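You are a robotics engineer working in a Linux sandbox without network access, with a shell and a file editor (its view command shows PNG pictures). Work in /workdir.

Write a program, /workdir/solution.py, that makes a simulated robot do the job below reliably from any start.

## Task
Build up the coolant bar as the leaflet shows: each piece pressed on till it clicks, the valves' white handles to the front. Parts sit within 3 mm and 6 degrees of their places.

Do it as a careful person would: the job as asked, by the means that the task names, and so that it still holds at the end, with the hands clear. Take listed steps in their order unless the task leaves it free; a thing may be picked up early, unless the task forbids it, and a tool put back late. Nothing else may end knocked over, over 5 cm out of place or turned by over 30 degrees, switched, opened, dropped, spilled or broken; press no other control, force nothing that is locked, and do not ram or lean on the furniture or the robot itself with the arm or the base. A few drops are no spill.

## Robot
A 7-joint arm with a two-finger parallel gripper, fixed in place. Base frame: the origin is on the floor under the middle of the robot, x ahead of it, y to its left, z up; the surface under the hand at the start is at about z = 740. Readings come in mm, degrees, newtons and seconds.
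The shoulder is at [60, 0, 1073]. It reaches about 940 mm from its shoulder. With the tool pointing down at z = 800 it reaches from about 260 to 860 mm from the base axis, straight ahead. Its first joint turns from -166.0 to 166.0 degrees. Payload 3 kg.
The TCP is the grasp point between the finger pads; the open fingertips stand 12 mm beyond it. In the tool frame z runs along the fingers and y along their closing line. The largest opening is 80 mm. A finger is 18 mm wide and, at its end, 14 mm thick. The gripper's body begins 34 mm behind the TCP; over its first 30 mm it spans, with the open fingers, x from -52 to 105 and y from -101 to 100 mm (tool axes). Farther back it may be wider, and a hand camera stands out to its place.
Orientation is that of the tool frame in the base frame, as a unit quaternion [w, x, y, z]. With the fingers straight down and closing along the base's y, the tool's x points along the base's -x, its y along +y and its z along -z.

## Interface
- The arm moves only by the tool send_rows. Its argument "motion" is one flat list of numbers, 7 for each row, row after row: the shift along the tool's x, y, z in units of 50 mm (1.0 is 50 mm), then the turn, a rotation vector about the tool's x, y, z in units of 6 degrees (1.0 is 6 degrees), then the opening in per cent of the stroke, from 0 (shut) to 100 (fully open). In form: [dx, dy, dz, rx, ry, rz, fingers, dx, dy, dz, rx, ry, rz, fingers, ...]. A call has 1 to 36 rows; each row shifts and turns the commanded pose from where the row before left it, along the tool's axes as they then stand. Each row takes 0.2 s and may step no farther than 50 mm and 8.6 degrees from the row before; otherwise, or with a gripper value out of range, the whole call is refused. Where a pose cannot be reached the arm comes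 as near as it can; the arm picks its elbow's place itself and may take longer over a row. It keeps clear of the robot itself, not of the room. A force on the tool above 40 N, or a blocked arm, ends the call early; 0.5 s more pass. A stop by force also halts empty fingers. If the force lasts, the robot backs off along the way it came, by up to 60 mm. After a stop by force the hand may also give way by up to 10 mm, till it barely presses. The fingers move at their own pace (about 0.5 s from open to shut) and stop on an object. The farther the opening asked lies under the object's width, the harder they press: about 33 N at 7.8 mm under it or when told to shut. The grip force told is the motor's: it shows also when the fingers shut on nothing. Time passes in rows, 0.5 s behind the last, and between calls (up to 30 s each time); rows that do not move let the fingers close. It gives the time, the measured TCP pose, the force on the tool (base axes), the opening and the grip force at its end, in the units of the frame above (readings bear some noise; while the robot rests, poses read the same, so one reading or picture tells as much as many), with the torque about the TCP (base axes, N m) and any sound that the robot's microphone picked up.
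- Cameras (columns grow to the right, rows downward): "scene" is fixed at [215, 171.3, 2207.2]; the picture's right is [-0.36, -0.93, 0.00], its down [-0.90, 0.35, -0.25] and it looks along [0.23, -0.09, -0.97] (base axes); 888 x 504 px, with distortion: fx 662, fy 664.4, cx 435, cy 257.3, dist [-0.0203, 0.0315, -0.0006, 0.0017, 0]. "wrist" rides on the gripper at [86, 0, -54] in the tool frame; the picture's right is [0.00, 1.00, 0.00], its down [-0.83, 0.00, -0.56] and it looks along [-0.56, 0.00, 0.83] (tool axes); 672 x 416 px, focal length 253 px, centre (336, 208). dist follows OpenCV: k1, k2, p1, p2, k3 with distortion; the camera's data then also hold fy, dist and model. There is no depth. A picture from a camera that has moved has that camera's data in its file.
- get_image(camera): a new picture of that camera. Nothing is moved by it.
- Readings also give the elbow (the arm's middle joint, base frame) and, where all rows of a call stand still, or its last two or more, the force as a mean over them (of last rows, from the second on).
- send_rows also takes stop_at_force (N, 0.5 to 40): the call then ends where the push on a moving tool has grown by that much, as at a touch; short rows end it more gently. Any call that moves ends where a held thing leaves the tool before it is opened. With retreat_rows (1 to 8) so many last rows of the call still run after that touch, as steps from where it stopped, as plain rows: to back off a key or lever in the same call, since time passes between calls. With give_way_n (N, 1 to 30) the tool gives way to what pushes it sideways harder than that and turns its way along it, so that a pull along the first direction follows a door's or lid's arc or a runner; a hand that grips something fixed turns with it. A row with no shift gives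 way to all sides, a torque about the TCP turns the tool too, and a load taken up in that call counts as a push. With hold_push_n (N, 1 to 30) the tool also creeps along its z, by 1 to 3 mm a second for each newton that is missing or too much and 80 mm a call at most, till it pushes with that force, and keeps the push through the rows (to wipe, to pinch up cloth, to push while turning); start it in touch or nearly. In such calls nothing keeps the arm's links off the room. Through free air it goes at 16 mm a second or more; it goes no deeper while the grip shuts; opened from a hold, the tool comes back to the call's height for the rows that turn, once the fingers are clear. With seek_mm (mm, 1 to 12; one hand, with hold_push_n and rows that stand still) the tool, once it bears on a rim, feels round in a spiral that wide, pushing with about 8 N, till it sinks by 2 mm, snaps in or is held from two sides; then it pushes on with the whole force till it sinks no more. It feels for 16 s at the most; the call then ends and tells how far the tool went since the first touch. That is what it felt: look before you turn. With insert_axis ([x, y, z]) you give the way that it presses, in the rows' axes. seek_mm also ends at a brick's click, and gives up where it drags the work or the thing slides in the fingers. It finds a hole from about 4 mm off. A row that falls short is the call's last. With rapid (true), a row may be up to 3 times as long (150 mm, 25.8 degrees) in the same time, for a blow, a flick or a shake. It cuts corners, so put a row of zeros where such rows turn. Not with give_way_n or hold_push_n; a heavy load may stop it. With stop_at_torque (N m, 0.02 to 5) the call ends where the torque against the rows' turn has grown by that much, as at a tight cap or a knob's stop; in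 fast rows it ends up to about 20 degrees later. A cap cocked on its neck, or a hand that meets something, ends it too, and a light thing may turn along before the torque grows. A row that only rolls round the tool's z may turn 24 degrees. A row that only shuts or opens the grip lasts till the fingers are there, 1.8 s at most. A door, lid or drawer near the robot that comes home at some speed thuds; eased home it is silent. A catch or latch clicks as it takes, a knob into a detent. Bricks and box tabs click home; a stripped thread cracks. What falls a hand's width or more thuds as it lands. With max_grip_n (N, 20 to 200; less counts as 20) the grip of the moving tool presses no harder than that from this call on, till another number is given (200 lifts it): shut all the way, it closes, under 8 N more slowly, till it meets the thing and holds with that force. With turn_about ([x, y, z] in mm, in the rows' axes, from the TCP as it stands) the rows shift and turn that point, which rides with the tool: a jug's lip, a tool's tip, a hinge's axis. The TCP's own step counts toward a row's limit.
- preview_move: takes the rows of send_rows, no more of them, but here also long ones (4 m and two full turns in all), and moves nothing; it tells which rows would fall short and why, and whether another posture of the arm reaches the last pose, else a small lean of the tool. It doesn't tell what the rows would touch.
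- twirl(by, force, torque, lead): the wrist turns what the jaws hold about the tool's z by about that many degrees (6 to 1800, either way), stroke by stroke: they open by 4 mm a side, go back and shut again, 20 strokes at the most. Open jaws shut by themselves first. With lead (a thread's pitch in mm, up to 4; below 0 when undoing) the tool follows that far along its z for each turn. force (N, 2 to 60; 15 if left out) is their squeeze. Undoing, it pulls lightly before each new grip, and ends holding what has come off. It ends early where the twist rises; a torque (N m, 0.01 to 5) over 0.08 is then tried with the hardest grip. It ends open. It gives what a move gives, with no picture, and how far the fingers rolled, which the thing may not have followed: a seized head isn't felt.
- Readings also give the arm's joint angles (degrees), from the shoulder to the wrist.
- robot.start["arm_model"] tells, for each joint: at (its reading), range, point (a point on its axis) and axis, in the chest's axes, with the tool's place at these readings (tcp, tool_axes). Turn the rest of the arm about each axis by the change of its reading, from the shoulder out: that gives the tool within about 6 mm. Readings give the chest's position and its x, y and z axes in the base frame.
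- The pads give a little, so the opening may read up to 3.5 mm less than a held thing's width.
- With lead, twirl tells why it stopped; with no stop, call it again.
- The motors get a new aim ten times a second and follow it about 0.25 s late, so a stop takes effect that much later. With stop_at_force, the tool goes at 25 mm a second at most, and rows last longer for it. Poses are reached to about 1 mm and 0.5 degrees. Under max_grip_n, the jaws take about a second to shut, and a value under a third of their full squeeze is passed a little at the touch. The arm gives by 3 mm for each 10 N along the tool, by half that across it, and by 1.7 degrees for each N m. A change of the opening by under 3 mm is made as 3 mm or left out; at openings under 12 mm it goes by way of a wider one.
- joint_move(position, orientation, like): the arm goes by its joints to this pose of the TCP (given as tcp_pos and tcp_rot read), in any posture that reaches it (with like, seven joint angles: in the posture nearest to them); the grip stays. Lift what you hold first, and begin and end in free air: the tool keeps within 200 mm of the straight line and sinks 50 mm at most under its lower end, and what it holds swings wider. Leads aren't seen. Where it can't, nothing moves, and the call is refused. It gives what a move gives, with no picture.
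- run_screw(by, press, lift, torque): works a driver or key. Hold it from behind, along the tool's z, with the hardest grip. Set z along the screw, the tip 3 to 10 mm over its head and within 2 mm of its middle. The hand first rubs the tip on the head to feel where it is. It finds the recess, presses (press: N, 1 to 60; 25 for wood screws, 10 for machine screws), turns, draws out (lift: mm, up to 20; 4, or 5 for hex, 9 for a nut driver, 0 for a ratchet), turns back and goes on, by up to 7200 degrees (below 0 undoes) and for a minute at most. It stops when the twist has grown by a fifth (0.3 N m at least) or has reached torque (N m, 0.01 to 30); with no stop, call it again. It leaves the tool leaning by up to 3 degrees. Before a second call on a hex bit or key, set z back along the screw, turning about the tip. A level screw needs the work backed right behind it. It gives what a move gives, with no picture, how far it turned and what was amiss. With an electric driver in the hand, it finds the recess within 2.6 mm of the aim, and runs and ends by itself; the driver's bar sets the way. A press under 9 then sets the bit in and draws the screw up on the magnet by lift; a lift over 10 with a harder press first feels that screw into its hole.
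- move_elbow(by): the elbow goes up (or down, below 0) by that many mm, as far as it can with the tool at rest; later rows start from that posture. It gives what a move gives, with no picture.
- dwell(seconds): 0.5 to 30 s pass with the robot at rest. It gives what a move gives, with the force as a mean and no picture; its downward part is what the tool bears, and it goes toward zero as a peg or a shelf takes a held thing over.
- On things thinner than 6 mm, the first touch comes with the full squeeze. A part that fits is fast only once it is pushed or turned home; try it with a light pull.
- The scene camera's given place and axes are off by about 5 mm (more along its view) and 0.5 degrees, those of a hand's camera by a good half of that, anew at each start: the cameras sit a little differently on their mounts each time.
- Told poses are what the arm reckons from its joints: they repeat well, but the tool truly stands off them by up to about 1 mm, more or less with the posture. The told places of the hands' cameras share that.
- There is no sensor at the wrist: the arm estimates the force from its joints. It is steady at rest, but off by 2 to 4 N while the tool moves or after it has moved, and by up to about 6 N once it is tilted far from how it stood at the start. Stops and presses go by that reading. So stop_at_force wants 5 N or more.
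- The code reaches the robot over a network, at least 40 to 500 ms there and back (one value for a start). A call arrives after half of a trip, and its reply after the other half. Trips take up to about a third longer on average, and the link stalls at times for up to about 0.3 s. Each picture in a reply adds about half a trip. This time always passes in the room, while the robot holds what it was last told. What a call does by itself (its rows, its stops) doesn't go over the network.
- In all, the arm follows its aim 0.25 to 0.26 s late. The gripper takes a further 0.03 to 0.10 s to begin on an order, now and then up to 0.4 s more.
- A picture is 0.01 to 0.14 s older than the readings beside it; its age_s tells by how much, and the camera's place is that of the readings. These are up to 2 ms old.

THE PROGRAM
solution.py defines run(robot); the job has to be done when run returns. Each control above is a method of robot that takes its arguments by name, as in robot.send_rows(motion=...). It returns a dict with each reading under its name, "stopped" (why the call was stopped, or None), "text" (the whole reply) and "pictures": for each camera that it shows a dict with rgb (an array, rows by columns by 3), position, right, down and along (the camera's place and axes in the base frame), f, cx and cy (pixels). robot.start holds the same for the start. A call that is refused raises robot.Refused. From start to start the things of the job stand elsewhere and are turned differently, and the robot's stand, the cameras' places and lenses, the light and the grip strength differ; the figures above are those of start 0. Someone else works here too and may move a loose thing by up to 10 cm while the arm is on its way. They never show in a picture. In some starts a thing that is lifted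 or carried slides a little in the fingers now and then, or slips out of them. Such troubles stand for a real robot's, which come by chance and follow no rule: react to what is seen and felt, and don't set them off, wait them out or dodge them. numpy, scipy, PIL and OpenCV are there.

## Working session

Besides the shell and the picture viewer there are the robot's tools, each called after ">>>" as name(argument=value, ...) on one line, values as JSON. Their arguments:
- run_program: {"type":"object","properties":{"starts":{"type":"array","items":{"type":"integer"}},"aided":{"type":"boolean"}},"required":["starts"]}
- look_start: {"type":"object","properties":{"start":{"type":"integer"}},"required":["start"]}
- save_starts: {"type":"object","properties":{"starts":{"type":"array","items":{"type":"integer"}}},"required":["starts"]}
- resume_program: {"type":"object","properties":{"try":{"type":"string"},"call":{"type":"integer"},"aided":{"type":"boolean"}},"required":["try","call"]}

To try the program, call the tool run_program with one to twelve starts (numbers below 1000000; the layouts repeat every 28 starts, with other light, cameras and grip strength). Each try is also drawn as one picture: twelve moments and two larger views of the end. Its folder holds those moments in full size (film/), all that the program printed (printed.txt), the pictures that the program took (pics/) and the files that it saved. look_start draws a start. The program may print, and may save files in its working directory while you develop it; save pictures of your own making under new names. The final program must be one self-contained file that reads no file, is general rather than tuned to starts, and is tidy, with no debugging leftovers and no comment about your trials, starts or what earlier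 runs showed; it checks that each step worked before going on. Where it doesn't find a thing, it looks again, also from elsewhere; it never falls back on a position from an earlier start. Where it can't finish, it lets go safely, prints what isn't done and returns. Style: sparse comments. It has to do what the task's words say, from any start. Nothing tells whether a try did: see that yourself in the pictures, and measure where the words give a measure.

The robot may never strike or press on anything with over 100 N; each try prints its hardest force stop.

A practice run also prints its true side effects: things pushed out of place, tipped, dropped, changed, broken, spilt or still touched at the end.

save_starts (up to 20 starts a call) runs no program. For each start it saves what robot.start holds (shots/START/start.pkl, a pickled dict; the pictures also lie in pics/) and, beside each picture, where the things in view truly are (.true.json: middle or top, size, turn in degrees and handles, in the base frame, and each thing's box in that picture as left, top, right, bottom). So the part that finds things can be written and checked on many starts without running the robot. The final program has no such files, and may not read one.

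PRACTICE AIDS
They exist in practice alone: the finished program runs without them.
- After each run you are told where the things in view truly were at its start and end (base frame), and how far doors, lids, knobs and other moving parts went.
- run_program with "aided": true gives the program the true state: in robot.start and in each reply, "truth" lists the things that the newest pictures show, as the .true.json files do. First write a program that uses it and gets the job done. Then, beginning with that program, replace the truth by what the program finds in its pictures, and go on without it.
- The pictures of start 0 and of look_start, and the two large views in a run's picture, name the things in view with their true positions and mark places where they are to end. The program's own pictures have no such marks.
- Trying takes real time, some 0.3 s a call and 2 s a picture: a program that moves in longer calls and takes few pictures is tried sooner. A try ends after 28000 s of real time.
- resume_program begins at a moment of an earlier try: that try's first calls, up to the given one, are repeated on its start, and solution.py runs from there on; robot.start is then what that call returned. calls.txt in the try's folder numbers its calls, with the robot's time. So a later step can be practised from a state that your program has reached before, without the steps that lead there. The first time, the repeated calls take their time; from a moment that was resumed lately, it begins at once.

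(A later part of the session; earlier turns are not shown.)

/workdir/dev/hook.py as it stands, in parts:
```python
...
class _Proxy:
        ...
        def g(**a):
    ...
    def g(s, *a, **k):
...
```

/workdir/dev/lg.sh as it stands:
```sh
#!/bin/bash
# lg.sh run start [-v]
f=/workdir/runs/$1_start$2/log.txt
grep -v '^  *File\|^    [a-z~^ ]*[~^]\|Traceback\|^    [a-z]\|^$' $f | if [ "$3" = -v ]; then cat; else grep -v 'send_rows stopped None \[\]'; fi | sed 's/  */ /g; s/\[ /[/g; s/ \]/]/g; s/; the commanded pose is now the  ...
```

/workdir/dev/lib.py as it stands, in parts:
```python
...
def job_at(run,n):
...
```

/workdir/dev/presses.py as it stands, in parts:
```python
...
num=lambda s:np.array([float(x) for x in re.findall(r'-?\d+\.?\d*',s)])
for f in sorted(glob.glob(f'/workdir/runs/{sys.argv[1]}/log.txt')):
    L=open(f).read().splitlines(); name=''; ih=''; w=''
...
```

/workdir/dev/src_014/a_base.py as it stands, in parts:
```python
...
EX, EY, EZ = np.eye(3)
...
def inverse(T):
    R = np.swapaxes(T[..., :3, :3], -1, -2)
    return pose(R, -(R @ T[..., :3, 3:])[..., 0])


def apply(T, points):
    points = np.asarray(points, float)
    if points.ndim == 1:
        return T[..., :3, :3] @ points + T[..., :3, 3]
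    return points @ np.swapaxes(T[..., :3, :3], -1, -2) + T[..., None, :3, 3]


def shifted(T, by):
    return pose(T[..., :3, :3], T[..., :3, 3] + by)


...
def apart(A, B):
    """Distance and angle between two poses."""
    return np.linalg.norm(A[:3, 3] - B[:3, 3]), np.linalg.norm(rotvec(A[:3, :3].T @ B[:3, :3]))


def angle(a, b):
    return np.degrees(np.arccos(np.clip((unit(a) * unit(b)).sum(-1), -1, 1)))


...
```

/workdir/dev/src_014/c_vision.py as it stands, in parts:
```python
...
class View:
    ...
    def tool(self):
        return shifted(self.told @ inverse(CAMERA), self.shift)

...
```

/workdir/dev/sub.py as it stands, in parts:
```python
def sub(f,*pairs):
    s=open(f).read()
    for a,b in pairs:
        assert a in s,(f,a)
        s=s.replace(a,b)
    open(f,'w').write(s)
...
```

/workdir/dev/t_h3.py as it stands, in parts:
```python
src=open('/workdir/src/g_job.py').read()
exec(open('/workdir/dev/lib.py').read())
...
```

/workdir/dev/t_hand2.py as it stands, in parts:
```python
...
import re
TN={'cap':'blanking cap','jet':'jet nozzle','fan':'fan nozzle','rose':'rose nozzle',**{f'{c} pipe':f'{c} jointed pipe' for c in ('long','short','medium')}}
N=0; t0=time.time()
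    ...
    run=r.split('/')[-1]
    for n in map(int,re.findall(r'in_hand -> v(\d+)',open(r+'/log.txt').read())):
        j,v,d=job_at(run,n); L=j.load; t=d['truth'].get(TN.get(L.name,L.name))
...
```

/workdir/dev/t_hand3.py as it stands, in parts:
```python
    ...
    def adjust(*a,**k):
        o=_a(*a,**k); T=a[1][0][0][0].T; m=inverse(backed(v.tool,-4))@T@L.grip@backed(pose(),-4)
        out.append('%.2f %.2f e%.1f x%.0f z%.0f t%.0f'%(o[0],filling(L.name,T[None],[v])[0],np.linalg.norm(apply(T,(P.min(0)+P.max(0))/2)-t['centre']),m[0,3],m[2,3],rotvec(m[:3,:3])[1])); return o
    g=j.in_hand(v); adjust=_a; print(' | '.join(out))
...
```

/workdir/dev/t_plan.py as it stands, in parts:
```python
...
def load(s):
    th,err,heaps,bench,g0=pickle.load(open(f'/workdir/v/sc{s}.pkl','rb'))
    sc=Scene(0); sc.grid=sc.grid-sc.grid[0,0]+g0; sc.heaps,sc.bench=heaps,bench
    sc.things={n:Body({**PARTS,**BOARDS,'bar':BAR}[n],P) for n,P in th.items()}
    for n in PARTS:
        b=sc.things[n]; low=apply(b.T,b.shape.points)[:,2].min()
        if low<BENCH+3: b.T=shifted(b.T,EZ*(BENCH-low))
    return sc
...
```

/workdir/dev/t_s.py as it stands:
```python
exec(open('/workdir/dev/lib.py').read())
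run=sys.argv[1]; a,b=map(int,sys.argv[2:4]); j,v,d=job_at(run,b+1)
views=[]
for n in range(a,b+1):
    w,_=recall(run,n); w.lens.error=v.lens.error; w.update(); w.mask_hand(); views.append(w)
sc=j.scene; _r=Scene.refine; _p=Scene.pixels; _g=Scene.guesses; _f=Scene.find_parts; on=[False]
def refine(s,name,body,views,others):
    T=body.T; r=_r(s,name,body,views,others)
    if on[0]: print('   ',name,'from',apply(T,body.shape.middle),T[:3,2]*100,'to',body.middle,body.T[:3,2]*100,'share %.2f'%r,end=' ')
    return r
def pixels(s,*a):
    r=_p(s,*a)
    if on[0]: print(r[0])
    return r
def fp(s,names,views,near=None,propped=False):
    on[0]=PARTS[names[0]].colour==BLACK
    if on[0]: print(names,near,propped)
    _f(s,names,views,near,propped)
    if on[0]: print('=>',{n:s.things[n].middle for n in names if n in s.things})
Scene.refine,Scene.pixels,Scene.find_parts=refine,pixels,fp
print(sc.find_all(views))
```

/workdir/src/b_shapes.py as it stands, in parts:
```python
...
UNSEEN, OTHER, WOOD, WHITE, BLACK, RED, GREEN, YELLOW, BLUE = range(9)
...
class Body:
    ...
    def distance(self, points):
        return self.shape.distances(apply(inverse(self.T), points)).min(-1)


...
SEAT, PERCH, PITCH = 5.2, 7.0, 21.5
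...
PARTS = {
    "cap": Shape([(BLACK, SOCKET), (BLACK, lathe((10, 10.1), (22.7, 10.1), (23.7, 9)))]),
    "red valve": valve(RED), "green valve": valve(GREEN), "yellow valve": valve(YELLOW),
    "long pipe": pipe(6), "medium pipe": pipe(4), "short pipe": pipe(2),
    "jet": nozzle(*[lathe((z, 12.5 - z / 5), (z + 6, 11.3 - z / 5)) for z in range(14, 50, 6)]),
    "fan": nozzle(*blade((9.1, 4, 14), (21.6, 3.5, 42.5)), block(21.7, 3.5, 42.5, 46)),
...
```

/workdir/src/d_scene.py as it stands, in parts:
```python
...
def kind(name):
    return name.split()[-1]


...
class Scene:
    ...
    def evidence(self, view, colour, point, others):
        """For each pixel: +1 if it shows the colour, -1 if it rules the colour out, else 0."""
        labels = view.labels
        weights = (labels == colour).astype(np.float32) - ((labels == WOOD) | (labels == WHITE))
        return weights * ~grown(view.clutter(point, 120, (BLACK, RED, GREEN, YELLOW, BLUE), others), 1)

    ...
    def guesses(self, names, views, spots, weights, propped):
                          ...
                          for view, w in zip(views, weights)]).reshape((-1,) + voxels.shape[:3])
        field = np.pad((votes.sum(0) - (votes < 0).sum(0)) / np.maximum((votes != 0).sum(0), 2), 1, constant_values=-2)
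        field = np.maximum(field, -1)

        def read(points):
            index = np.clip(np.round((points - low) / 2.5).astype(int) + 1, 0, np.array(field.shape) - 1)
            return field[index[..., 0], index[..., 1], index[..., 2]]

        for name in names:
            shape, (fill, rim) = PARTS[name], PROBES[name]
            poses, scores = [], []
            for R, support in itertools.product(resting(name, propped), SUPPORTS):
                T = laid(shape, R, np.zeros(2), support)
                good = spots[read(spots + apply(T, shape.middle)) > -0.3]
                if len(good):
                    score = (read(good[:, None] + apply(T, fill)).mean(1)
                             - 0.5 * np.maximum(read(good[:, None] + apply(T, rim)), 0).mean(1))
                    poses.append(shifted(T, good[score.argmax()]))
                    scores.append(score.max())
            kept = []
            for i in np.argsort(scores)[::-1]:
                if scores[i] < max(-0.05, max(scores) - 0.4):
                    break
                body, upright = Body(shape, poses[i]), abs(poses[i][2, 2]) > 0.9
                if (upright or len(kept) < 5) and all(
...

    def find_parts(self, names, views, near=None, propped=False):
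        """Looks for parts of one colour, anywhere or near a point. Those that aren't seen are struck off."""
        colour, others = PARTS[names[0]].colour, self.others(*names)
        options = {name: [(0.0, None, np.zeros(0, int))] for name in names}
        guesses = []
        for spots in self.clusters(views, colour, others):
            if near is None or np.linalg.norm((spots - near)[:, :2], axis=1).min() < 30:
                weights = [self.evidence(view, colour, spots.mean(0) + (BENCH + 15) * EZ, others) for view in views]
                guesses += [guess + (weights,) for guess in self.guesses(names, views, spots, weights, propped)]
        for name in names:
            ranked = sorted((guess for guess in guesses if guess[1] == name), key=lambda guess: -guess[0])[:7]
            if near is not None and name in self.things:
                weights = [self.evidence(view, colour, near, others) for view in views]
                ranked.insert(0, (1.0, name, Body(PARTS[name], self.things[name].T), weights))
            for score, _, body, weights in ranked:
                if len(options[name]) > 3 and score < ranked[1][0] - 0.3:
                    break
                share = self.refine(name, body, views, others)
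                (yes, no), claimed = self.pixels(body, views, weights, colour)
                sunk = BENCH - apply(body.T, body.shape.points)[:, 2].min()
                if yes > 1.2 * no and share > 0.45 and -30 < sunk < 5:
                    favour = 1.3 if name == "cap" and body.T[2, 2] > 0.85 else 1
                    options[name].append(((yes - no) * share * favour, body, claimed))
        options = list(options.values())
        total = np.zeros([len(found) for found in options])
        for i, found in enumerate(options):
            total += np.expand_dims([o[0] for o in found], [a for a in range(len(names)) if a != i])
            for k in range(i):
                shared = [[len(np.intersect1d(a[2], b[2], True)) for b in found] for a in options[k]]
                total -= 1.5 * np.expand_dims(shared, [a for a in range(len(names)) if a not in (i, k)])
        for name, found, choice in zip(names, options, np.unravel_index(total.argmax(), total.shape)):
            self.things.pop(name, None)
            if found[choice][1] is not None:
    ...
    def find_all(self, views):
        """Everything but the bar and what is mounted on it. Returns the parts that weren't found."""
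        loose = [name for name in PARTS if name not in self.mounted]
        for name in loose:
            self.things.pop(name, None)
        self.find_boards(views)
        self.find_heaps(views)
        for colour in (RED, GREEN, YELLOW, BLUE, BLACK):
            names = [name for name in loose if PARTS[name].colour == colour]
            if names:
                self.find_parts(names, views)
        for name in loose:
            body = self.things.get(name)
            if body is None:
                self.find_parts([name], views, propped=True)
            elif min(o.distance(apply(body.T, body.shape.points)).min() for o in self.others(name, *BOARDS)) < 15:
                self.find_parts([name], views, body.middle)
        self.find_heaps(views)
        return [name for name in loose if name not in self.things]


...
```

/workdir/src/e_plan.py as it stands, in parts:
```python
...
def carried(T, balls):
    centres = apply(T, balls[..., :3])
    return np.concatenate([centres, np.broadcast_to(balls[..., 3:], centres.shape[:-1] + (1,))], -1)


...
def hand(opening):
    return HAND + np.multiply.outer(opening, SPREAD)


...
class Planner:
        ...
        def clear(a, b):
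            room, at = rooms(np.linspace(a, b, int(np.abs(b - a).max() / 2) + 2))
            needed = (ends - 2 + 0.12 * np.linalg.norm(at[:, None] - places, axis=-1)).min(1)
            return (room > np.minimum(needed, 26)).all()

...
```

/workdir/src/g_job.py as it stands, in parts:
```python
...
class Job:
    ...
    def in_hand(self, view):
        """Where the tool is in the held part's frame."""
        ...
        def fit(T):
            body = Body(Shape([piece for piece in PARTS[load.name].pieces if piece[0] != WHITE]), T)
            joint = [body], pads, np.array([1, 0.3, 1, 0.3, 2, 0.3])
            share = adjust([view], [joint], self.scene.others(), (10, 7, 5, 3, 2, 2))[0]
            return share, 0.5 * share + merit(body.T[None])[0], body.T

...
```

View /workdir/v/m.png

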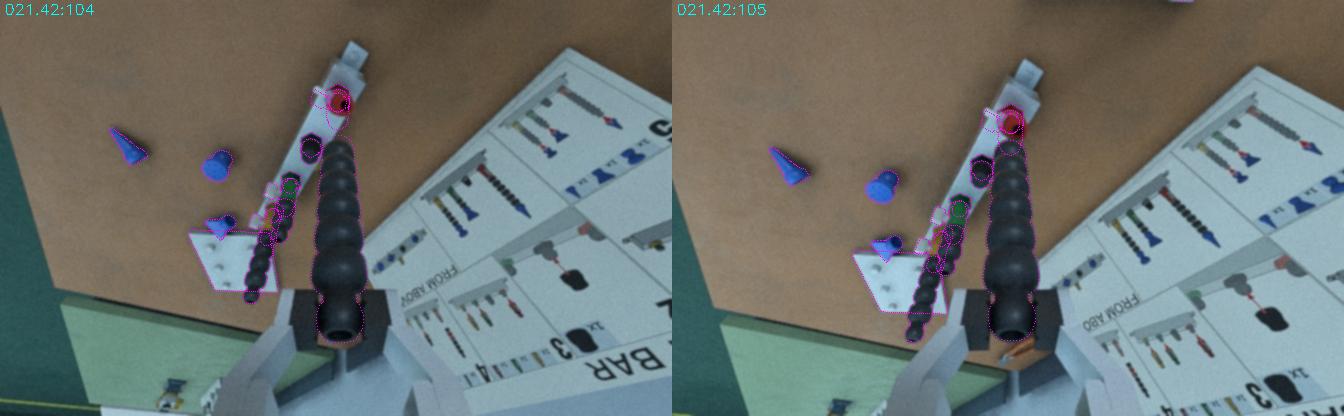

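```bash
cd /workdir; cat > /tmp/t.py <<'E'
import pickle,glob
last=None
for f in sorted(glob.glob('/workdir/runs/021_start42/v*.pkl')):
    d=pickle.load(open(f,'rb')); t=d['truth'].get('red valve')
    if t and (t['tilt'],)!=last: print(f[-8:],t['centre'],t['tilt'],t['yaw']); last=(t['tilt'],)
E
python3 /tmp/t.py; dev/lg.sh 021 42 | cut -c1-200 | awk '/ c4[4-9][0-9] | c5[0-9][0-9] /' | grep -v 'fit_stack -> v[0-9]* n2 sh[^|]*] $'
```

```text
v001.pkl [328.0, 663.0, 781.0] 0 -17.0
v034.pkl [487.0, 484.0, 879.0] 1 -41.0
v036.pkl [488.0, 484.0, 819.0] 0 -41.0
v037.pkl [487.0, 484.0, 819.0] 1 -46.0
v093.pkl [482.0, 489.0, 819.0] 18 -44.0
v116.pkl [487.0, 484.0, 821.0] 1 -45.0
v125.pkl [488.0, 484.0, 819.0] 0 -45.0
v150.pkl [488.0, 484.0, 819.0] 1 -45.0
v151.pkl [488.0, 484.0, 819.0] 0 -45.0
 708 c444 fit_stack -> v71 n2 sh[85] shift[0.1 0.2 -0.] gre top[0.3 -0.3] lean[0.4 -0.3] yaw0 r0.3 m0.3 err [1.1 -0.5 -1.] tilt 0.5/1 yaw 0
 708 c444 plan -> short pipe c8.3(1.7,0.8) lean-68 z31 w25/36 tilt24 1s
 708 c444 take short pipe
 720 c452 watch -> v73 err [-0.1 -0.4 -0.4] tilt 90.0/90
 720 c452 plan -> short pipe c6.2(1.3,1.1) lean-68 z31 w25/36 tilt24 1s
 728 c458 close_on -> w 24.5 F [1. -0.5 0.5]
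 730 c459 mount 
 736 c462 joint_move stopped the held thing left the tool ['heard: thud'] [651. 401.2 904.2] [0.6, 0.1, 0.9] 0.0
 736 c462 mount TROUBLE a move was stopped: the held thing left the tool
 736 c462 recover 
 736 c462 withdraw 
 736 c462 survey 
 811 c508 survey -> v85 eye [-1.4 -4.4 -3.5 -10.3 -7.8 -11.6] missing [] 43s
 811 c508 plan -> short pipe c7.6(1.0,0.9) lean75 z30 w25/36 tilt15 3s
 811 c508 plan -> short pipe c7.6(1.0,0.8) lean75 z30 w25/36 tilt15 2s
 811 c508 take short pipe
 848 c514 watch -> v87 err [1.2 -0.4 -0.4] tilt 90.0/90
 848 c514 plan -> short pipe c5.5(0.9,0.9) lean75 z30 w25/36 tilt15 2s
 857 c519 close_on -> w 24.8 F [0.5 1.2 1.4]
 858 c520 mount 
 864 c525 in_hand -> v88 moved [-0.1 0. -0.5] [-0.1 -1.1 -0.2] err [0.6 -1. 0.] tilt 1.0/1
 866 c527 in_hand -> v89 moved [0.1 -0. -0.1] [0. -1.6 -0.] err [0.2 -0.3 0.1] tilt 1.9/1
 866 c527 anchor -> [-0.1 0.3 0.]
 868 c529 press tilt 78 dir [0.5 -0.8] q [62 57 -11 75 -57 95 -45] idle [2.5 -0.6 -1.3]
 878 c538 send_rows stopped None ['heard: snap'] [0.1 0.7 -0.] [1.8, 0.8, 12.4] 24.8
 879 c539 press -> True rot [0.1 0.2 -0.]
 879 c540 fit_stack -> v90 n1 sh[0 71] shift[-0.1 0.4 0.1] gre top[-1.5 0.2] lean[-2. 0.3] yaw0 r0.3 m0.6 err [-0.4 0.4 0.] tilt 2.0/1 yaw 0 | sho top[1.6 -0.2] lean[4.1 -0.6] r-0.0 m1.2 err [-0.4 0.3
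 880 c542 fit_stack -> v91 n1 sh[8 86] shift[0. 0.4 -0.] gre top[-0.6 -0.] lean[-0.8 -0.] yaw0 r-0.0 m0.3 err [0.8 -0.1 -0.3] tilt 0.8/0 yaw 0 | sho top[0.8 -0.7] lean[1.8 -0.9] r-0.0 m0.7 err [0.4 0.
 882 c544 fit_stack -> v92 n1 sh[4 80] shift[-0.2 0.5 -0.2] gre top[-0.7 0.2] lean[-0.9 0.3] yaw0 r0.0 m0.3 err [-0.1 0.1 -1.2] tilt 1.0/0 yaw 0 | sho top[0.9 0.2] lean[2.2 -0.] r-0.0 m0.7 err [-0.2 -
 887 c548 true_up 6
 901 c558 fit_stack -> v94 n2 sh[75 90] shift[-0.2 0.4 -0.] gre top[-0.2 0.1] lean[-0.2 0.1] yaw0 r1.8 m0.5 err [-0. -0.2 -0.4] tilt 0.2/0 yaw 0 | sho top[0. 0.3] lean[0.2 0.4] r-0.8 m0.2 err [0.7 -0.
 901 c558 plan -> medium pipe c5.1(0.7,0.9) lean-53 z96 w19/30 tilt38 2s
 901 c558 take medium pipe
 912 c566 watch -> v96 err [0.2 -0.2 -0.4] tilt 90.0/90
 912 c566 plan -> medium pipe c2.8(0.5,0.8) lean-53 z96 w19/30 tilt37 2s
 921 c571 close_on -> w 17.5 F [0.7 0.8 0.5]
 923 c572 mount 
 932 c578 in_hand -> v97 moved [-0.5 -0. 0.2] [0.1 0.2 -0.1] err [-0. -0.1 -0.1] tilt 0.3/0
 934 c580 in_hand -> v98 moved [-0. 0. 0.1] [0. 0. 0.] err [0.2 -0.3 -0.9] tilt 0.3/0
 934 c580 anchor -> [0.5 -0.2 0.5]
 938 c584 press tilt 53 dir [-0.2 0.8] q [12 30 9 102 59 60 -122] idle [0.6 -0.1 0.5]
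 949 c594 send_rows stopped None ['heard: snap'] [-0.2 -0.5 -0.1] [0.4, -0.4, 17.3] 17.5
 950 c595 press -> True rot [-0.2 -0. 0.]
 950 c596 fit_stack -> v99 n1 sh[60 81] shift[0.1 0.7 -0.3] yel top[-0.3 0.1] lean[-0.4 0.2] yaw-1 r0.6 m0.3 err [0.8 0.1 0.3] tilt 0.5/0 yaw -0 | med top[-0.3 0.1] lean[-0. -0.] r-0.5 m0.3 err [0.3 -
 955 c599 true_up 7
```

```bash
cd /workdir; cat > /tmp/t.py <<'E'
exec(open('/workdir/dev/lib.py').read())
for n in range(84,96):
    j,v,d=job_at('021_start42',n); t=d['truth'].get('red valve')
    b=j.things['red valve']; B=carried(v.tool[None],hand(d['width']))[0]; g=b.distance(B[:,:3])-B[:,3]; i=g.argmin()
    print(n,t and (t['centre'],t['tilt']),'gap %.1f'%g[i],hand(d['width'])[i],v.tool[:3,3],v.tool[:3,2]*100, 'ball in tool',apply(inverse(v.tool),apply(b.T,50*EZ)))
E
OMP_NUM_THREADS=1 python3 /tmp/t.py; ls runs/021_start42 | grep -v pkl; ls runs/021_start42/film; grep -n "^ *5[2-4][0-9]" runs/021_start42/calls.txt | cut -c1-150
```

```text
84 ([487.0, 484.0, 819.0], 1) gap 223.6 [  9.  -54.   12.5   0. ] [ 446.1  577.6 1075.9] [  -0.    -0.4 -100. ] ball in tool [ 72.3 -69.  235.8]
85 ([487.0, 484.0, 819.0], 1) gap 355.9 [ 9.  54.  12.5  0. ] [ 754.4  269.8 1075.8] [  -0.6   -0.1 -100. ] ball in tool [193.5 279.1 236.6]
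86 ([487.0, 484.0, 819.0], 1) gap 127.4 [101.8  11.  -57.7   4. ] [699.1 467.8 869.9] [ 21.2  14.4 -96.7] ball in tool [160.3 132.9 -12.2]
87 ([487.0, 484.0, 819.0], 1) gap 119.7 [107.5  11.  -66.    4. ] [712.3 476.  812.3] [ 21.   14.2 -96.7] ball in tool [160.8 133.3 -71.2]
88 ([487.0, 484.0, 819.0], 1) gap 51.2 [-51.  15. -90.   4.] [583.  402.5 925.3] [ 48.2 -83.7 -25.8] ball in tool [-112.6   34.6  -93.4]
89 ([487.0, 484.0, 819.0], 1) gap 20.6 [-51.  15. -90.   4.] [583.7 400.1 889.3] [ 48.2 -84.1 -24.5] ball in tool [ -77.1   33.9 -106. ]
90 ([487.0, 484.0, 819.0], 1) gap 4.6 [  0.   24.7 -92.   40. ] [583.6 401.2 865.3] [ 48.7 -84.6 -21.8] ball in tool [ -50.4   34.3 -112.5]
91 ([487.0, 484.0, 819.0], 1) gap -3.0 [   0.    24.7 -130.    40. ] [582.6 401.7 865. ] [ 49.4 -85.7 -14.9] ball in tool [ -41.6   34.  -114.9]
92 ([487.0, 484.0, 819.0], 1) gap -5.2 [   0.    24.7 -130.    40. ] [583.4 402.  865.1] [ 49.1 -86.2 -12.8] ball in tool [ -39.6   35.  -115.7]
93 ([482.0, 489.0, 819.0], 18) gap 135.5 [-9.  53.7 12.5  0. ] [583.8 354.8 927.4] [  1.4  33.6 -94.2] ball in tool [-92.5  96.4 125.6]
94 ([482.0, 489.0, 819.0], 18) gap 82.3 [ 9.  53.7 12.5  0. ] [544.  394.5 926.9] [ 33.7   1.8 -94.1] ball in tool [72.1 96.6 66.2]
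95 ([482.0, 489.0, 819.0], 18) gap 350.0 [ 96.2 -11.  -49.5   4. ] [600.8 109.5 850.8] [ 12.8  59.7 -79.2] ball in tool [ 270.  -183.4  221.1]
calls.txt
film
film.png
log.txt
pics
printed.txt
solution.py
00_0s.png
01_36s.png
02_126s.png
03_185s.png
04_272s.png
05_377s.png
06_610s.png
07_843s.png
08_1093s.png
09_1278s.png
10_1494s.png
11_1672s.png
520:520 858.5 s send_rows
521:521 860.2 s joint_move
522:522 861.5 s joint_move
523:523 862.8 s joint_move
524:524 864.0 s dwell
525:525 864.1 s get_image
526:526 865.6 s send_rows
527:527 865.7 s get_image
528:528 866.9 s send_rows
529:529 867.9 s send_rows
530:530 869.0 s send_rows
531:531 870.1 s send_rows
532:532 871.3 s send_rows
533:533 872.4 s send_rows
534:534 873.4 s send_rows
535:535 874.5 s send_rows
536:536 875.5 s send_rows
537:537 876.6 s send_rows
538:538 877.7 s send_rows
539:539 878.9 s send_rows
540:540 879.1 s get_image
541:541 880.4 s send_rows
542:542 880.5 s get_image
543:543 881.6 s send_rows
544:544 881.8 s get_image
545:545 882.8 s send_rows
546:546 884.1 s send_rows
547:547 885.5 s send_rows
548:548 887.2 s send_rows
549:549 888.5 s send_rows
```

```bash
cd /workdir; cat dev/t_hand2.py; cat > dev/t_h4.py <<'E'
src=open('/workdir/src/g_job.py').read()
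exec(open('/workdir/dev/lib.py').read())
import re
TN={'cap':'blanking cap','jet':'jet nozzle','fan':'fan nozzle','rose':'rose nozzle',**{f'{c} pipe':f'{c} jointed pipe' for c in ('long','short','medium')}}
FITS=[]
src=src.replace("            return share, 0.5 * share + merit","            FITS.append(share)\n            return share, 0.5 * share + merit")
exec(src)
out=[]
for f in sorted(glob.glob(f'/workdir/runs/{sys.argv[1]}/log.txt')):
    run=f.split('/')[-2]
    for n in re.findall(r'in_hand -> v(\d+)',open(f).read()):
        j,v,d=job_at(run,int(n)); L=j.load; t=d['truth'].get(TN.get(L.name,L.name)); P=PARTS[L.name].points
        FITS.clear(); g=j.in_hand(v); T=v.tool@inverse(g)
        e=apply(T,(P.min(0)+P.max(0))/2)-t['centre'] if t else np.zeros(3)
        out.append((FITS[0],max(FITS),run,n,L.name,e,round(angle(T[:3,2],EZ)),t and t['tilt'],apart(g,L.grip)))
pickle.dump(out,open('/tmp/h4.pkl','wb'))
print(len(out),np.percentile([o[1] for o in out],[2,5,10,25,50])*100)
for o in sorted(out,key=lambda o:o[1])[:25]: print('%.2f %.2f'%o[:2],*o[2:8],np.array(o[8]))
E
time OMP_NUM_THREADS=1 python3 dev/t_h4.py '02[01]*'
```

```text
exec(open('/workdir/dev/lib.py').read())
import re
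TN={'cap':'blanking cap','jet':'jet nozzle','fan':'fan nozzle','rose':'rose nozzle',**{f'{c} pipe':f'{c} jointed pipe' for c in ('long','short','medium')}}
N=0; t0=time.time()
for r in sorted(glob.glob('/workdir/runs/'+sys.argv[1])):
    run=r.split('/')[-1]
    for n in map(int,re.findall(r'in_hand -> v(\d+)',open(r+'/log.txt').read())):
        j,v,d=job_at(run,n); L=j.load; t=d['truth'].get(TN.get(L.name,L.name))
        if not t: continue
        shares=[]; _a=adjust
        def adjust(*a,**k):
            o=_a(*a,**k); shares.append(round(o[0],2)); return o
        try: g=j.in_hand(v)
        except Trouble as e: g=None
        adjust=_a; N+=1
        P=PARTS[L.name].points
        def err(g):
            T=v.tool@inverse(g); return np.linalg.norm(apply(T,(P.min(0)+P.max(0))/2)-t['centre']),abs(angle(T[:3,2],EZ)-t['tilt'])
        e0=err(L.grip); e=err(g) if g is not None else (-1,-1)
        if e[0]>2.6 or e[1]>5 or g is None or shares[0]<0.4 or e0[1]>8: print(run[1:].replace('_start','.'),n,L.name,'before %.1f %.0f'%e0,'after %.1f %.0f'%e,shares[0],max(shares))
print(N,time.time()-t0)
351 [39.5 57.2 64.6 75.1 85.1]
0.00 0.00 021_start38 82 green valve [-0.7 -0.2  0.1] 0 1 [0. 0.]
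0.00 0.00 021_start38 83 green valve [-0.4 -0.   0.6] 0 1 [0. 0.]
0.00 0.00 021_start38 169 green valve [-2.7 -1.   1.9] 0 3 [0. 0.]
0.02 0.02 021_start38 168 green valve [-2.2 -1.   1.4] 0 3 [0. 0.]
0.08 0.17 021_start38 54 short pipe [-95.4  -0.5  59.7] 90 90 [0. 0.]
0.34 0.34 020_start28 74 green valve [ 0.7  0.8 -0.8] 0 3 [0.4 0. ]
0.30 0.38 021_start32 64 short pipe [ 0.2  0.3 -0.7] 0 0 [0. 0.]
0.39 0.39 021_start32 44 green valve [-0.8  1.  -0.4] 0 3 [0.3 0. ]
0.42 0.42 020_start41 78 fan [0.7 0.1 0.4] 0 1 [0.3 0. ]
0.43 0.43 020_start33 54 yellow valve [0.3 2.4 0.7] 1 2 [0.8 0.9]
0.21 0.45 021_start42 42 green valve [  8.7 -18.1   1.7] 0 34 [0. 0.]
0.19 0.47 021_start42 43 green valve [  9.1 -17.7   2.5] 0 34 [0. 0.]
0.44 0.49 020_start28 73 green valve [ 1.3  1.3 -0.6] 0 3 [1.3 0. ]
0.28 0.50 020_start29 44 green valve [ 10.5  -6.5 -22.7] 3 90 [10.7  2.8]
0.47 0.52 020_start33 53 yellow valve [0.2 1.4 0.7] 2 0 [1.1 2.5]
0.55 0.55 020_start31 24 red valve [-1.1 -0.4 -1.3] 1 2 [0.8 0.6]
0.56 0.56 021_start38 22 cap [ 0.5  0.8 -0.5] 0 0 [0.1 0. ]
0.57 0.57 021_start32 65 short pipe [-0.5  0.7 -0.6] 2 0 [0.6 1.9]
0.57 0.57 020_start29 45 green valve [ -4.5   8.5 -15.2] 0 98 [0.1 0.3]
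0.58 0.58 021_start35 105 rose [-0.9  0.   0.3] 0 1 [0.1 0. ]
0.58 0.58 021_start39 64 yellow valve [-0.   0.1 -0.7] 0 2 [0.1 0.1]
0.56 0.59 021_start38 21 cap [0.5 0.5 0.1] 0 0 [0.6 0. ]
0.59 0.59 021_start32 71 medium pipe [-0.6  1.8 -0.3] 2 1 [0.7 1.6]
0.61 0.61 021_start39 63 yellow valve [ 0.2 -0.2 -0.4] 2 0 [0.7 1.7]
0.62 0.62 020_start43 53 short pipe [0.4 0.8 0.2] 0 1 [0.9 0. ]
real	1m11.174s
user	1m8.663s
sys	0m1.134s
```

```bash
cd /workdir; OMP_NUM_THREADS=1 python3 dev/t_h3.py 021.38:82 020.29:44 020.28:74 | grep -v '^  share 0.[01]'
```

```text
021.38:82 green valve 21.4 1
  true-ish fill [-0.]
020.29:44 green valve 17.5 90
  share 0.28 merit 0.47 fill 0.76 [  7.8  -4.7 -12.8] 4  from [  7.9  -4.8 -11.5] 0
  share 0.50 merit 0.39 fill 0.79 [ 10.5  -6.5 -22.6] 3  from [  6.5  -4.1 -23.1] 0
  share 0.30 merit 0.42 fill 0.74 [-4.2  2.1 -2.3] 34  from [-2.3  1.1 -1.6] 35
  share 0.36 merit 0.35 fill 0.79 [-4.9  3.3  3. ] 59  from [-1.6  0.7  1.2] 55
  true-ish fill [0.6]
020.28:74 green valve 24.8 3
  share 0.34 merit 0.84 fill 0.84 [ 0.8  0.5 -0.8] 1  from [ 0.7  0.7 -1.2] 0
  share 0.30 merit 0.80 fill 0.84 [ 1.2 -1.2 -1.7] 8  from [ 1.7 -2.7 -0.5] 10
  share 0.27 merit 0.83 fill 0.86 [ 0.8  1.2 -0.6] 3  from [ 0.2  2.3 -1.7] 5
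  true-ish fill [0.8]
```

View /workdir/v/m.png

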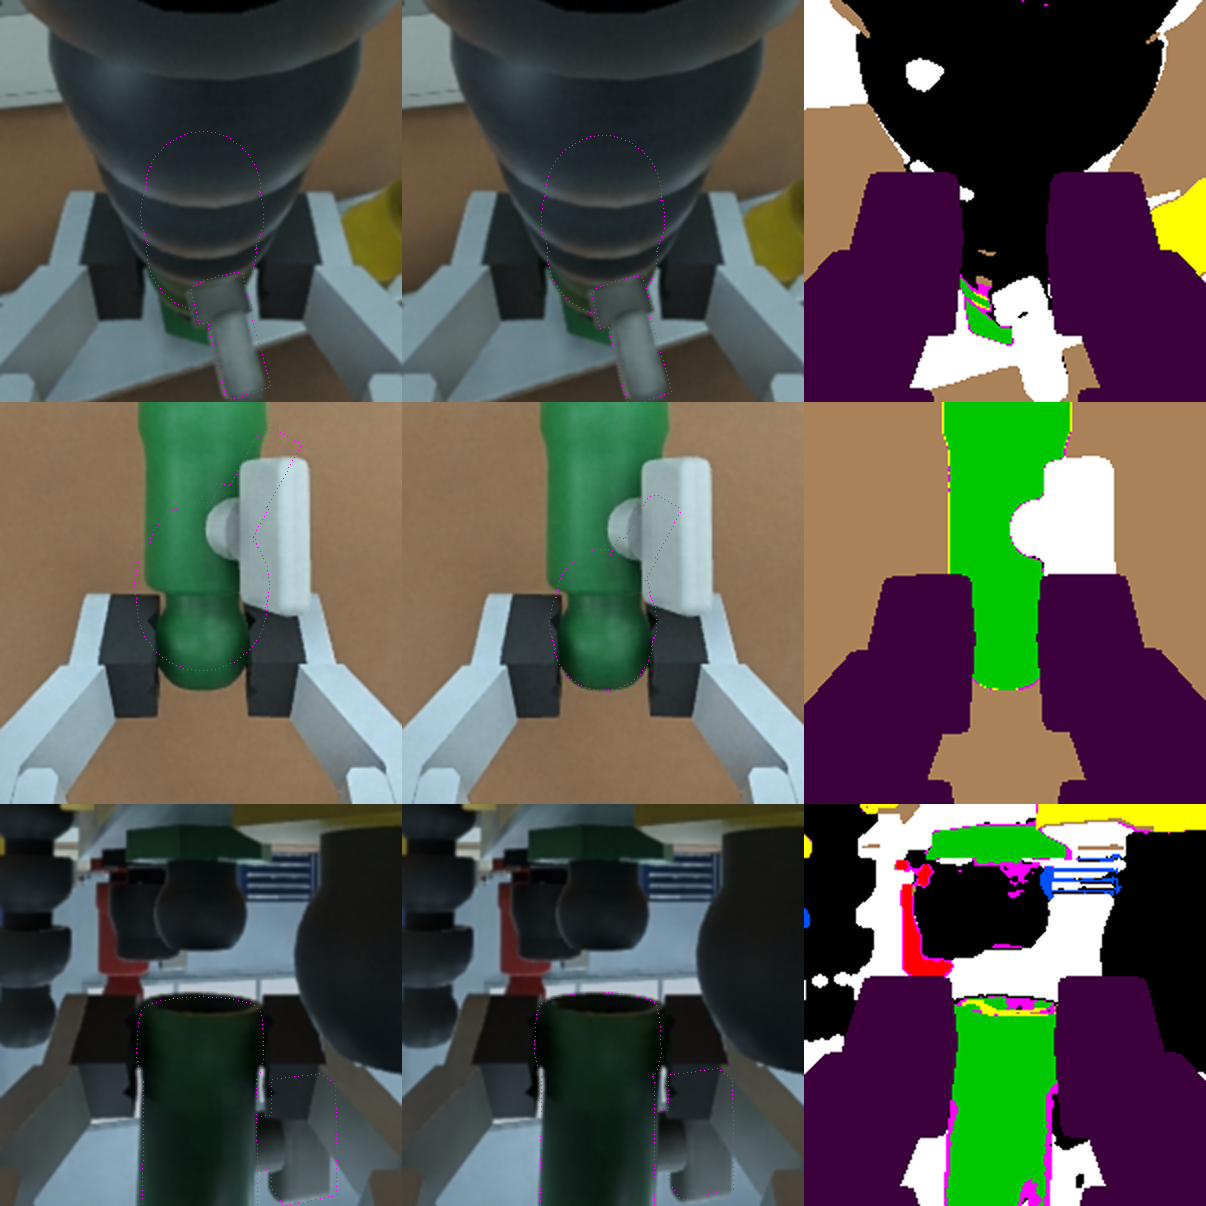

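```bash
cd /workdir; cat dev/sub.py; cp -r src /tmp/src_021; cat > /tmp/e.py <<'E'
exec(open('/workdir/dev/sub.py').read())
sub('src/d_scene.py',
('''    def find_parts(self, names, views, near=None, propped=False):
        """Looks for parts of one colour, anywhere or near a point. Those that aren't seen are struck off."""
        colour, others = PARTS[names[0]].colour, self.others(*names)
        options = {name: [(0.0, None, np.zeros(0, int))] for name in names}
        guesses = []
''','''    def lengthened(self, name, pipes, views):
        """Guesses for a pipe, from those fitted so far that may only be a stretch of it."""
        shape = PARTS[name]
        for body, weights in list(pipes) if kind(name) == "pipe" else ():
            for back in np.arange(0, shape.length - body.shape.length + 1, PITCH):
                guess = Body(shape, shifted(body.T, -back * body.T[:3, 2]))
                if not any(other.shape is shape and np.linalg.norm(other.T[:3, 3] - guess.T[:3, 3]) < 8
                           for other, _ in pipes):
                    (yes, no), _ = self.pixels(guess, views, weights, BLACK)
                    if yes > 3 * no:
                        yield 1.0, name, guess, weights

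    def find_parts(self, names, views, near=None, propped=False):
        """Looks for parts of one colour, anywhere or near a point. Those that aren't seen are struck off."""
        colour, others = PARTS[names[0]].colour, self.others(*names)
        options = {name: [(0.0, None, np.zeros(0, int))] for name in names}
        guesses, pipes = [], []
'''),
('''        for name in names:
            ranked = sorted((guess for guess in guesses if guess[1] == name), key=lambda guess: -guess[0])[:7]
            if near is not None and name in self.things:
                weights = [self.evidence(view, colour, near, others) for view in views]
                ranked.insert(0, (1.0, name, Body(PARTS[name], self.things[name].T), weights))
            for score, _, body, weights in ranked:
                if len(options[name]) > 3 and score < ranked[1][0] - 0.3:
                    break
''','''        for name in sorted(names, key=lambda name: PARTS[name].length):
            ranked = sorted((guess for guess in guesses if guess[1] == name), key=lambda guess: -guess[0])[:7]
            if name in self.things:
                weights = [self.evidence(view, colour, self.things[name].middle, others) for view in views]
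                ranked.insert(0, (1.0, name, Body(PARTS[name], self.things[name].T), weights))
            for score, _, body, weights in itertools.chain(ranked, self.lengthened(name, pipes, views)):
                if len(options[name]) > 3 and ranked[1:] and score < ranked[1][0] - 0.3:
                    continue
'''),
('''                    options[name].append(((yes - no) * share * favour, body, claimed))
''','''                    options[name].append(((yes - no) * share * favour, body, claimed))
                    pipes += [(body, weights)] * (kind(name) == "pipe")
'''),
('''            if body is None:
                self.find_parts([name], views, propped=True)
''','''            if body is None:
                self.find_parts([other for other in loose if other == name or kind(other) == kind(name) == "pipe"],
                                views, propped=True)
'''))
E
python3 /tmp/e.py; time OMP_NUM_THREADS=1 python3 dev/t_s.py 021_start38 2 11 | cut -c1-170; python3 - <<'E'
import pickle
d=pickle.load(open('/workdir/runs/021_start38/v003.pkl','rb'))
for n in range(2,12):
    d=pickle.load(open(f'/workdir/runs/021_start38/v{n:03d}.pkl','rb'))
    if all(k+' jointed pipe' in d['truth'] for k in ('short','medium')): print({k:(t['centre'],t['tilt']) for k,t in d['truth'].items() if 'pipe' in k}); break
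E
```

```text
def sub(f,*pairs):
    s=open(f).read()
    for a,b in pairs:
        assert a in s,(f,a)
        s=s.replace(a,b)
    open(f,'w').write(s)
def cut(f,a,b,new):
    s=open(f).read(); i=s.index(a); k=s.index(b,i); open(f,'w').write(s[:i]+new+s[k:])
['cap', 'long pipe', 'medium pipe', 'short pipe'] None False
    cap from [539.9 275.3 751.9] [   0.    0. -100.] to [540.7 274.3 749.8] [ 37.2   4.6 -92.7] share 0.27 [4059.  606.]
    cap from [539.9 271.3 751.9] [  0.   0. 100.] to [538.7 273.1 753.6] [-3.2 35.  93.6] share 0.20 [3861.  713.]
    cap from [215.9 787.3 751.9] [  0.   0. 100.] to [214.9 786.4 751.7] [ 2.2 -2.9 99.9] share 0.99 [976. 360.]
    cap from [587.9 283.3 763.9] [   0.    0. -100.] to [587.9 281.6 761.3] [ -0.3  14.  -99. ] share 0.47 [4211.  432.]
    cap from [539.9 271.3 752.6] [ 70.7 -70.7   0. ] to [540.  269.6 753.5] [ 62.7 -71.7 -30.5] share 0.29 [3724.  430.]
    cap from [539.9 271.3 752.6] [ 96.6 -25.9   0. ] to [541.6 270.  753.1] [ 92.  -38.6  -7.2] share 0.27 [3721.  524.]
    cap from [539.9 271.3 752.6] [96.6 25.9  0. ] to [544.5 273.9 751.7] [ 92.7  29.5 -23.3] share 0.41 [4317.  192.]
    short pipe from [547.9 279.3 752.6] [-70.7 -70.7   0. ] to [548.6 280.2 752.1] [-73.2 -68.1   2.4] share 0.15 [8250.  323.]
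    short pipe from [547.9 327.3 752.6] [-70.7  70.7   0. ] to [547.  328.1 753.7] [-63.7  74.4 -20.2] share 0.66 [6985.  414.]
    short pipe from [563.9 287.3 752.6] [-96.6 -25.9   0. ] to [562.4 284.9 749.4] [-92.  -38.9   4.2] share 0.15 [8254.  153.]
    short pipe from [559.9 287.3 752.6] [86.6 50.   0. ] to [556.1 285.9 752.7] [77.7 62.9 -0.5] share 0.36 [8518.  240.]
    short pipe from [559.9 295.3 752.6] [-25.9 -96.6   0. ] to [555.8 295.6 755.1] [-17.4 -98.4  -2.8] share 0.14 [8179.  603.]
    short pipe from [559.9 311.3 767.4] [  0.   0. 100.] to [562.1 311.  767.4] [13.6 -9.4 98.6] share 0.14 [6585. 1980.]
    short pipe from [719.9 279.3 779.4] [  0.   0. 100.] to [717.8 279.7 779.6] [ -0.4   0.3 100. ] share 0.71 [2432.  372.]
    medium pipe from [715.9 279.3 800.9] [  0.   0. 100.] to [717.7 279.7 801. ] [ -0.3   0.1 100. ] share 0.84 [3986.  584.]
    medium pipe from [555.9 283.3 752.6] [86.6 50.   0. ] to [557.7 284.  752.7] [85.4 52.1 -0.4] share 0.25 [11512.  2211.]
    medium pipe from [571.9 303.3 752.6] [ 70.7 -70.7   0. ] to [570.2 303.7 755.6] [ 68.7 -72.4   5.4] share 0.24 [11608.  1100.]
    medium pipe from [563.9 311.3 752.6] [-70.7  70.7   0. ] to [560.8 312.2 757.8] [-64.4  74.1 -19. ] share 0.70 [12685.   920.]
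    medium pipe from [543.9 275.3 752.6] [-70.7 -70.7   0. ] to [541.8 272.8 751.9] [-68.9 -71.8 -10. ] share 0.23 [10962.  2136.]
    medium pipe from [551.9 307.3 752.6] [ 25.9 -96.6   0. ] to [552.8 307.7 752.5] [ 29.  -95.5  -5.5] share 0.22 [9813. 2114.]
    medium pipe from [1063.9  167.3  800.9] [  0.   0. 100.] to [1061.7  167.5  802.7] [-8.2  0.3 99.7] share 0.17 [1273.  267.]
[7050. 4118.]
[10164.  2355.]
    medium pipe from [547.  328.1 753.7] [-63.7  74.4 -20.2] to [547.1 328.2 753.7] [-63.8  74.4 -20. ] share 0.39 [10168.  2319.]
[3244. 2120.]
[2488. 3348.]
    long pipe from [715.9 279.3 822.4] [  0.   0. 100.] to [717.9 279.6 822.4] [ -0.2  -0.1 100. ] share 0.97 [5481.  924.]
    long pipe from [571.9 303.3 752.6] [-70.7  70.7   0. ] to [574.  298.4 753.6] [-66.4  74.8  -1.4] share 0.30 [12343.  2968.]
    long pipe from [559.9 315.3 752.6] [ 70.7 -70.7   0. ] to [561.1 313.3 753.7] [ 68.3 -73.   -2. ] share 0.26 [12115.  3796.]
    long pipe from [1059.9  163.3  810.4] [  0.   0. 100.] to [1057.6  167.5  814.9] [-2.9 -3.5 99.9] share 0.06 [1394.  543.]
    long pipe from [567.9 287.3 752.6] [-86.6 -50.    0. ] to [565.5 285.7 751.7] [-85.8 -51.3  -1.5] share 0.12 [11937.  6596.]
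    long pipe from [1003.9  107.3  822.4] [  0.   0. 100.] to [997.6 110.1 824.2] [-18.2   4.   98.3] share 0.09 [672. 193.]
[7050. 7201.]
[10165.  5909.]
[12694.  4717.]
[12700.  4455.]
[12636.  4159.]
    long pipe from [574.4 296.2 762.4] [-63.7  74.4 -20.2] to [574.6 296.2 761.9] [-64.2  74.2 -19.2] share 0.50 [12685.  4064.]
[4749. 2303.]
[4043. 3564.]
[3755. 4402.]
[3381. 5264.]
[4752. 2309.]
[4041. 3566.]
[12751.  4682.]
[12758.  4398.]
=> {'cap': array([214.9, 786.4, 751.7]), 'long pipe': array([717.9, 279.6, 822.4]), 'medium pipe': array([560.8, 312.2, 757.8])}
['medium pipe'] [560.8 312.2 757.8] False
    medium pipe from [560.8 312.2 757.8] [-64.4  74.1 -19. ] to [560.8 312.2 757.8] [-64.3  74.2 -19. ] share 0.70 [12676.   915.]
    medium pipe from [555.9 283.3 752.6] [86.6 50.   0. ] to [557.7 284.  752.7] [85.4 52.1 -0.4] share 0.25 [11512.  2211.]
    medium pipe from [571.9 303.3 752.6] [ 70.7 -70.7   0. ] to [570.2 303.7 755.6] [ 68.7 -72.4   5.4] share 0.24 [11608.  1100.]
    medium pipe from [563.9 311.3 752.6] [-70.7  70.7   0. ] to [560.8 312.2 757.8] [-64.4  74.1 -19. ] share 0.70 [12685.   920.]
    medium pipe from [543.9 275.3 752.6] [-70.7 -70.7   0. ] to [541.8 272.8 751.9] [-68.9 -71.8 -10. ] share 0.23 [10962.  2136.]
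    medium pipe from [551.9 307.3 752.6] [ 25.9 -96.6   0. ] to [552.8 307.7 752.5] [ 29.  -95.5  -5.5] share 0.22 [9813. 2114.]
=> {'medium pipe': array([560.8, 312.2, 757.8])}
['long pipe', 'medium pipe', 'short pipe'] None True
    short pipe from [719.9 279.3 779.4] [   0.    0. -100.] to [716.8 280.  779.9] [ -6.    2.5 -99.8] share 0.61 [2609.  294.]
    short pipe from [547.9 279.3 752.6] [-70.7 -70.7   0. ] to [548.6 280.2 752.1] [-73.2 -68.1   2.4] share 0.15 [8250.  323.]
    short pipe from [555.9 307.3 769.8] [-40.8 -10.9  90.6] to [553.2 307.9 771.3] [-39.2  -9.2  91.5] share 0.14 [6617. 1739.]
    short pipe from [547.9 327.3 752.6] [-70.7  70.7   0. ] to [547.  328.1 753.7] [-63.7  74.4 -20.2] share 0.66 [6985.  414.]
    short pipe from [563.9 287.3 752.6] [-96.6 -25.9   0. ] to [562.4 284.9 749.4] [-92.  -38.9   4.2] share 0.15 [8254.  153.]
    short pipe from [559.9 287.3 752.6] [86.6 50.   0. ] to [556.1 285.9 752.7] [77.7 62.9 -0.5] share 0.36 [8518.  240.]
    short pipe from [555.9 315.3 759.7] [ 47.6 -82.4  30.9] to [559.5 312.7 760.6] [ 58.9 -73.6  33.4] share 0.37 [7824.  439.]
    medium pipe from [560.8 312.2 757.8] [-64.3  74.2 -19. ] to [560.8 312.2 757.8] [-64.3  74.2 -19. ] share 0.70 [12678.   918.]
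    medium pipe from [719.9 279.3 800.9] [   0.    0. -100.] to [717.7 279.6 801.5] [   0.     0.2 -100. ] share 0.68 [4115.  471.]
    medium pipe from [715.9 279.3 800.9] [  0.   0. 100.] to [717.7 279.7 801. ] [ -0.3   0.1 100. ] share 0.84 [3986.  584.]
    medium pipe from [555.9 283.3 752.6] [86.6 50.   0. ] to [557.7 284.  752.7] [85.4 52.1 -0.4] share 0.25 [11512.  2211.]
    medium pipe from [571.9 303.3 752.6] [ 70.7 -70.7   0. ] to [570.2 303.7 755.6] [ 68.7 -72.4   5.4] share 0.24 [11608.  1100.]
    medium pipe from [1063.9  175.3  801.3] [-21.1  36.6  90.6] to [1065.7  173.4  797.9] [-32.5  29.   90. ] share 0.15 [1165.   31.]
    medium pipe from [563.9 311.3 752.6] [-70.7  70.7   0. ] to [560.8 312.2 757.8] [-64.4  74.1 -19. ] share 0.70 [12685.   920.]
    medium pipe from [1059.9  171.3  797.6] [ 48.3 -12.9 -86.6] to [1057.7  171.8  804.8] [ 37.2 -13.8 -91.8] share 0.20 [1172.   30.]
[2791. 3076.]
[3582. 1646.]
[7050. 4118.]
[10164.  2355.]
    medium pipe from [547.  328.1 753.7] [-63.7  74.4 -20.2] to [547.1 328.2 753.7] [-63.8  74.4 -20. ] share 0.39 [10168.  2319.]
    long pipe from [717.9 279.6 822.4] [ -0.2  -0.1 100. ] to [717.9 279.6 822.4] [ -0.2  -0.1 100. ] share 0.97 [6701.  938.]
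    long pipe from [715.9 279.3 822.4] [  0.   0. 100.] to [717.9 279.6 822.4] [ -0.2  -0.1 100. ] share 0.97 [5481.  924.]
    long pipe from [719.9 279.3 822.4] [   0.    0. -100.] to [717.7 279.6 822.7] [  -0.4    0.5 -100. ] share 0.64 [5281. 1273.]
    long pipe from [1059.9  171.3  808.8] [-36.6  21.1  90.6] to [1059.6  171.2  807.2] [-44.2  15.9  88.3] share 0.17 [1293.   52.]
[3596. 5243.]
[3971. 4279.]
[4281. 3273.]
[5013. 1892.]
[7050. 7201.]
[10165.  5909.]
[12694.  4717.]
[12700.  4455.]
[12636.  4159.]
    long pipe from [574.4 296.2 762.4] [-63.7  74.4 -20.2] to [574.6 296.2 761.9] [-64.2  74.2 -19.2] share 0.50 [12685.  4064.]
[12743.  4690.]
[12751.  4397.]
[4311. 3055.]
[5091. 1675.]
    long pipe from [717.7 279.6 801.5] [   0.     0.2 -100. ] to [717.8 279.6 801.5] [   0.3    0.1 -100. ] share 0.81 [5094. 1676.]
[4752. 2309.]
[4041. 3566.]
[12751.  4682.]
[12758.  4398.]
=> {'long pipe': array([717.9, 279.6, 822.4]), 'medium pipe': array([560.8, 312.2, 757.8])}
['short pipe']
{'long jointed pipe': ([718.0, 279.0, 823.0], 0), 'short jointed pipe': ([539.0, 272.0, 753.0], 90), 'medium jointed pipe': ([561.0, 312.0, 757.0], 101)}
real	0m27.689s
user	0m27.328s
sys	0m0.541s
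```

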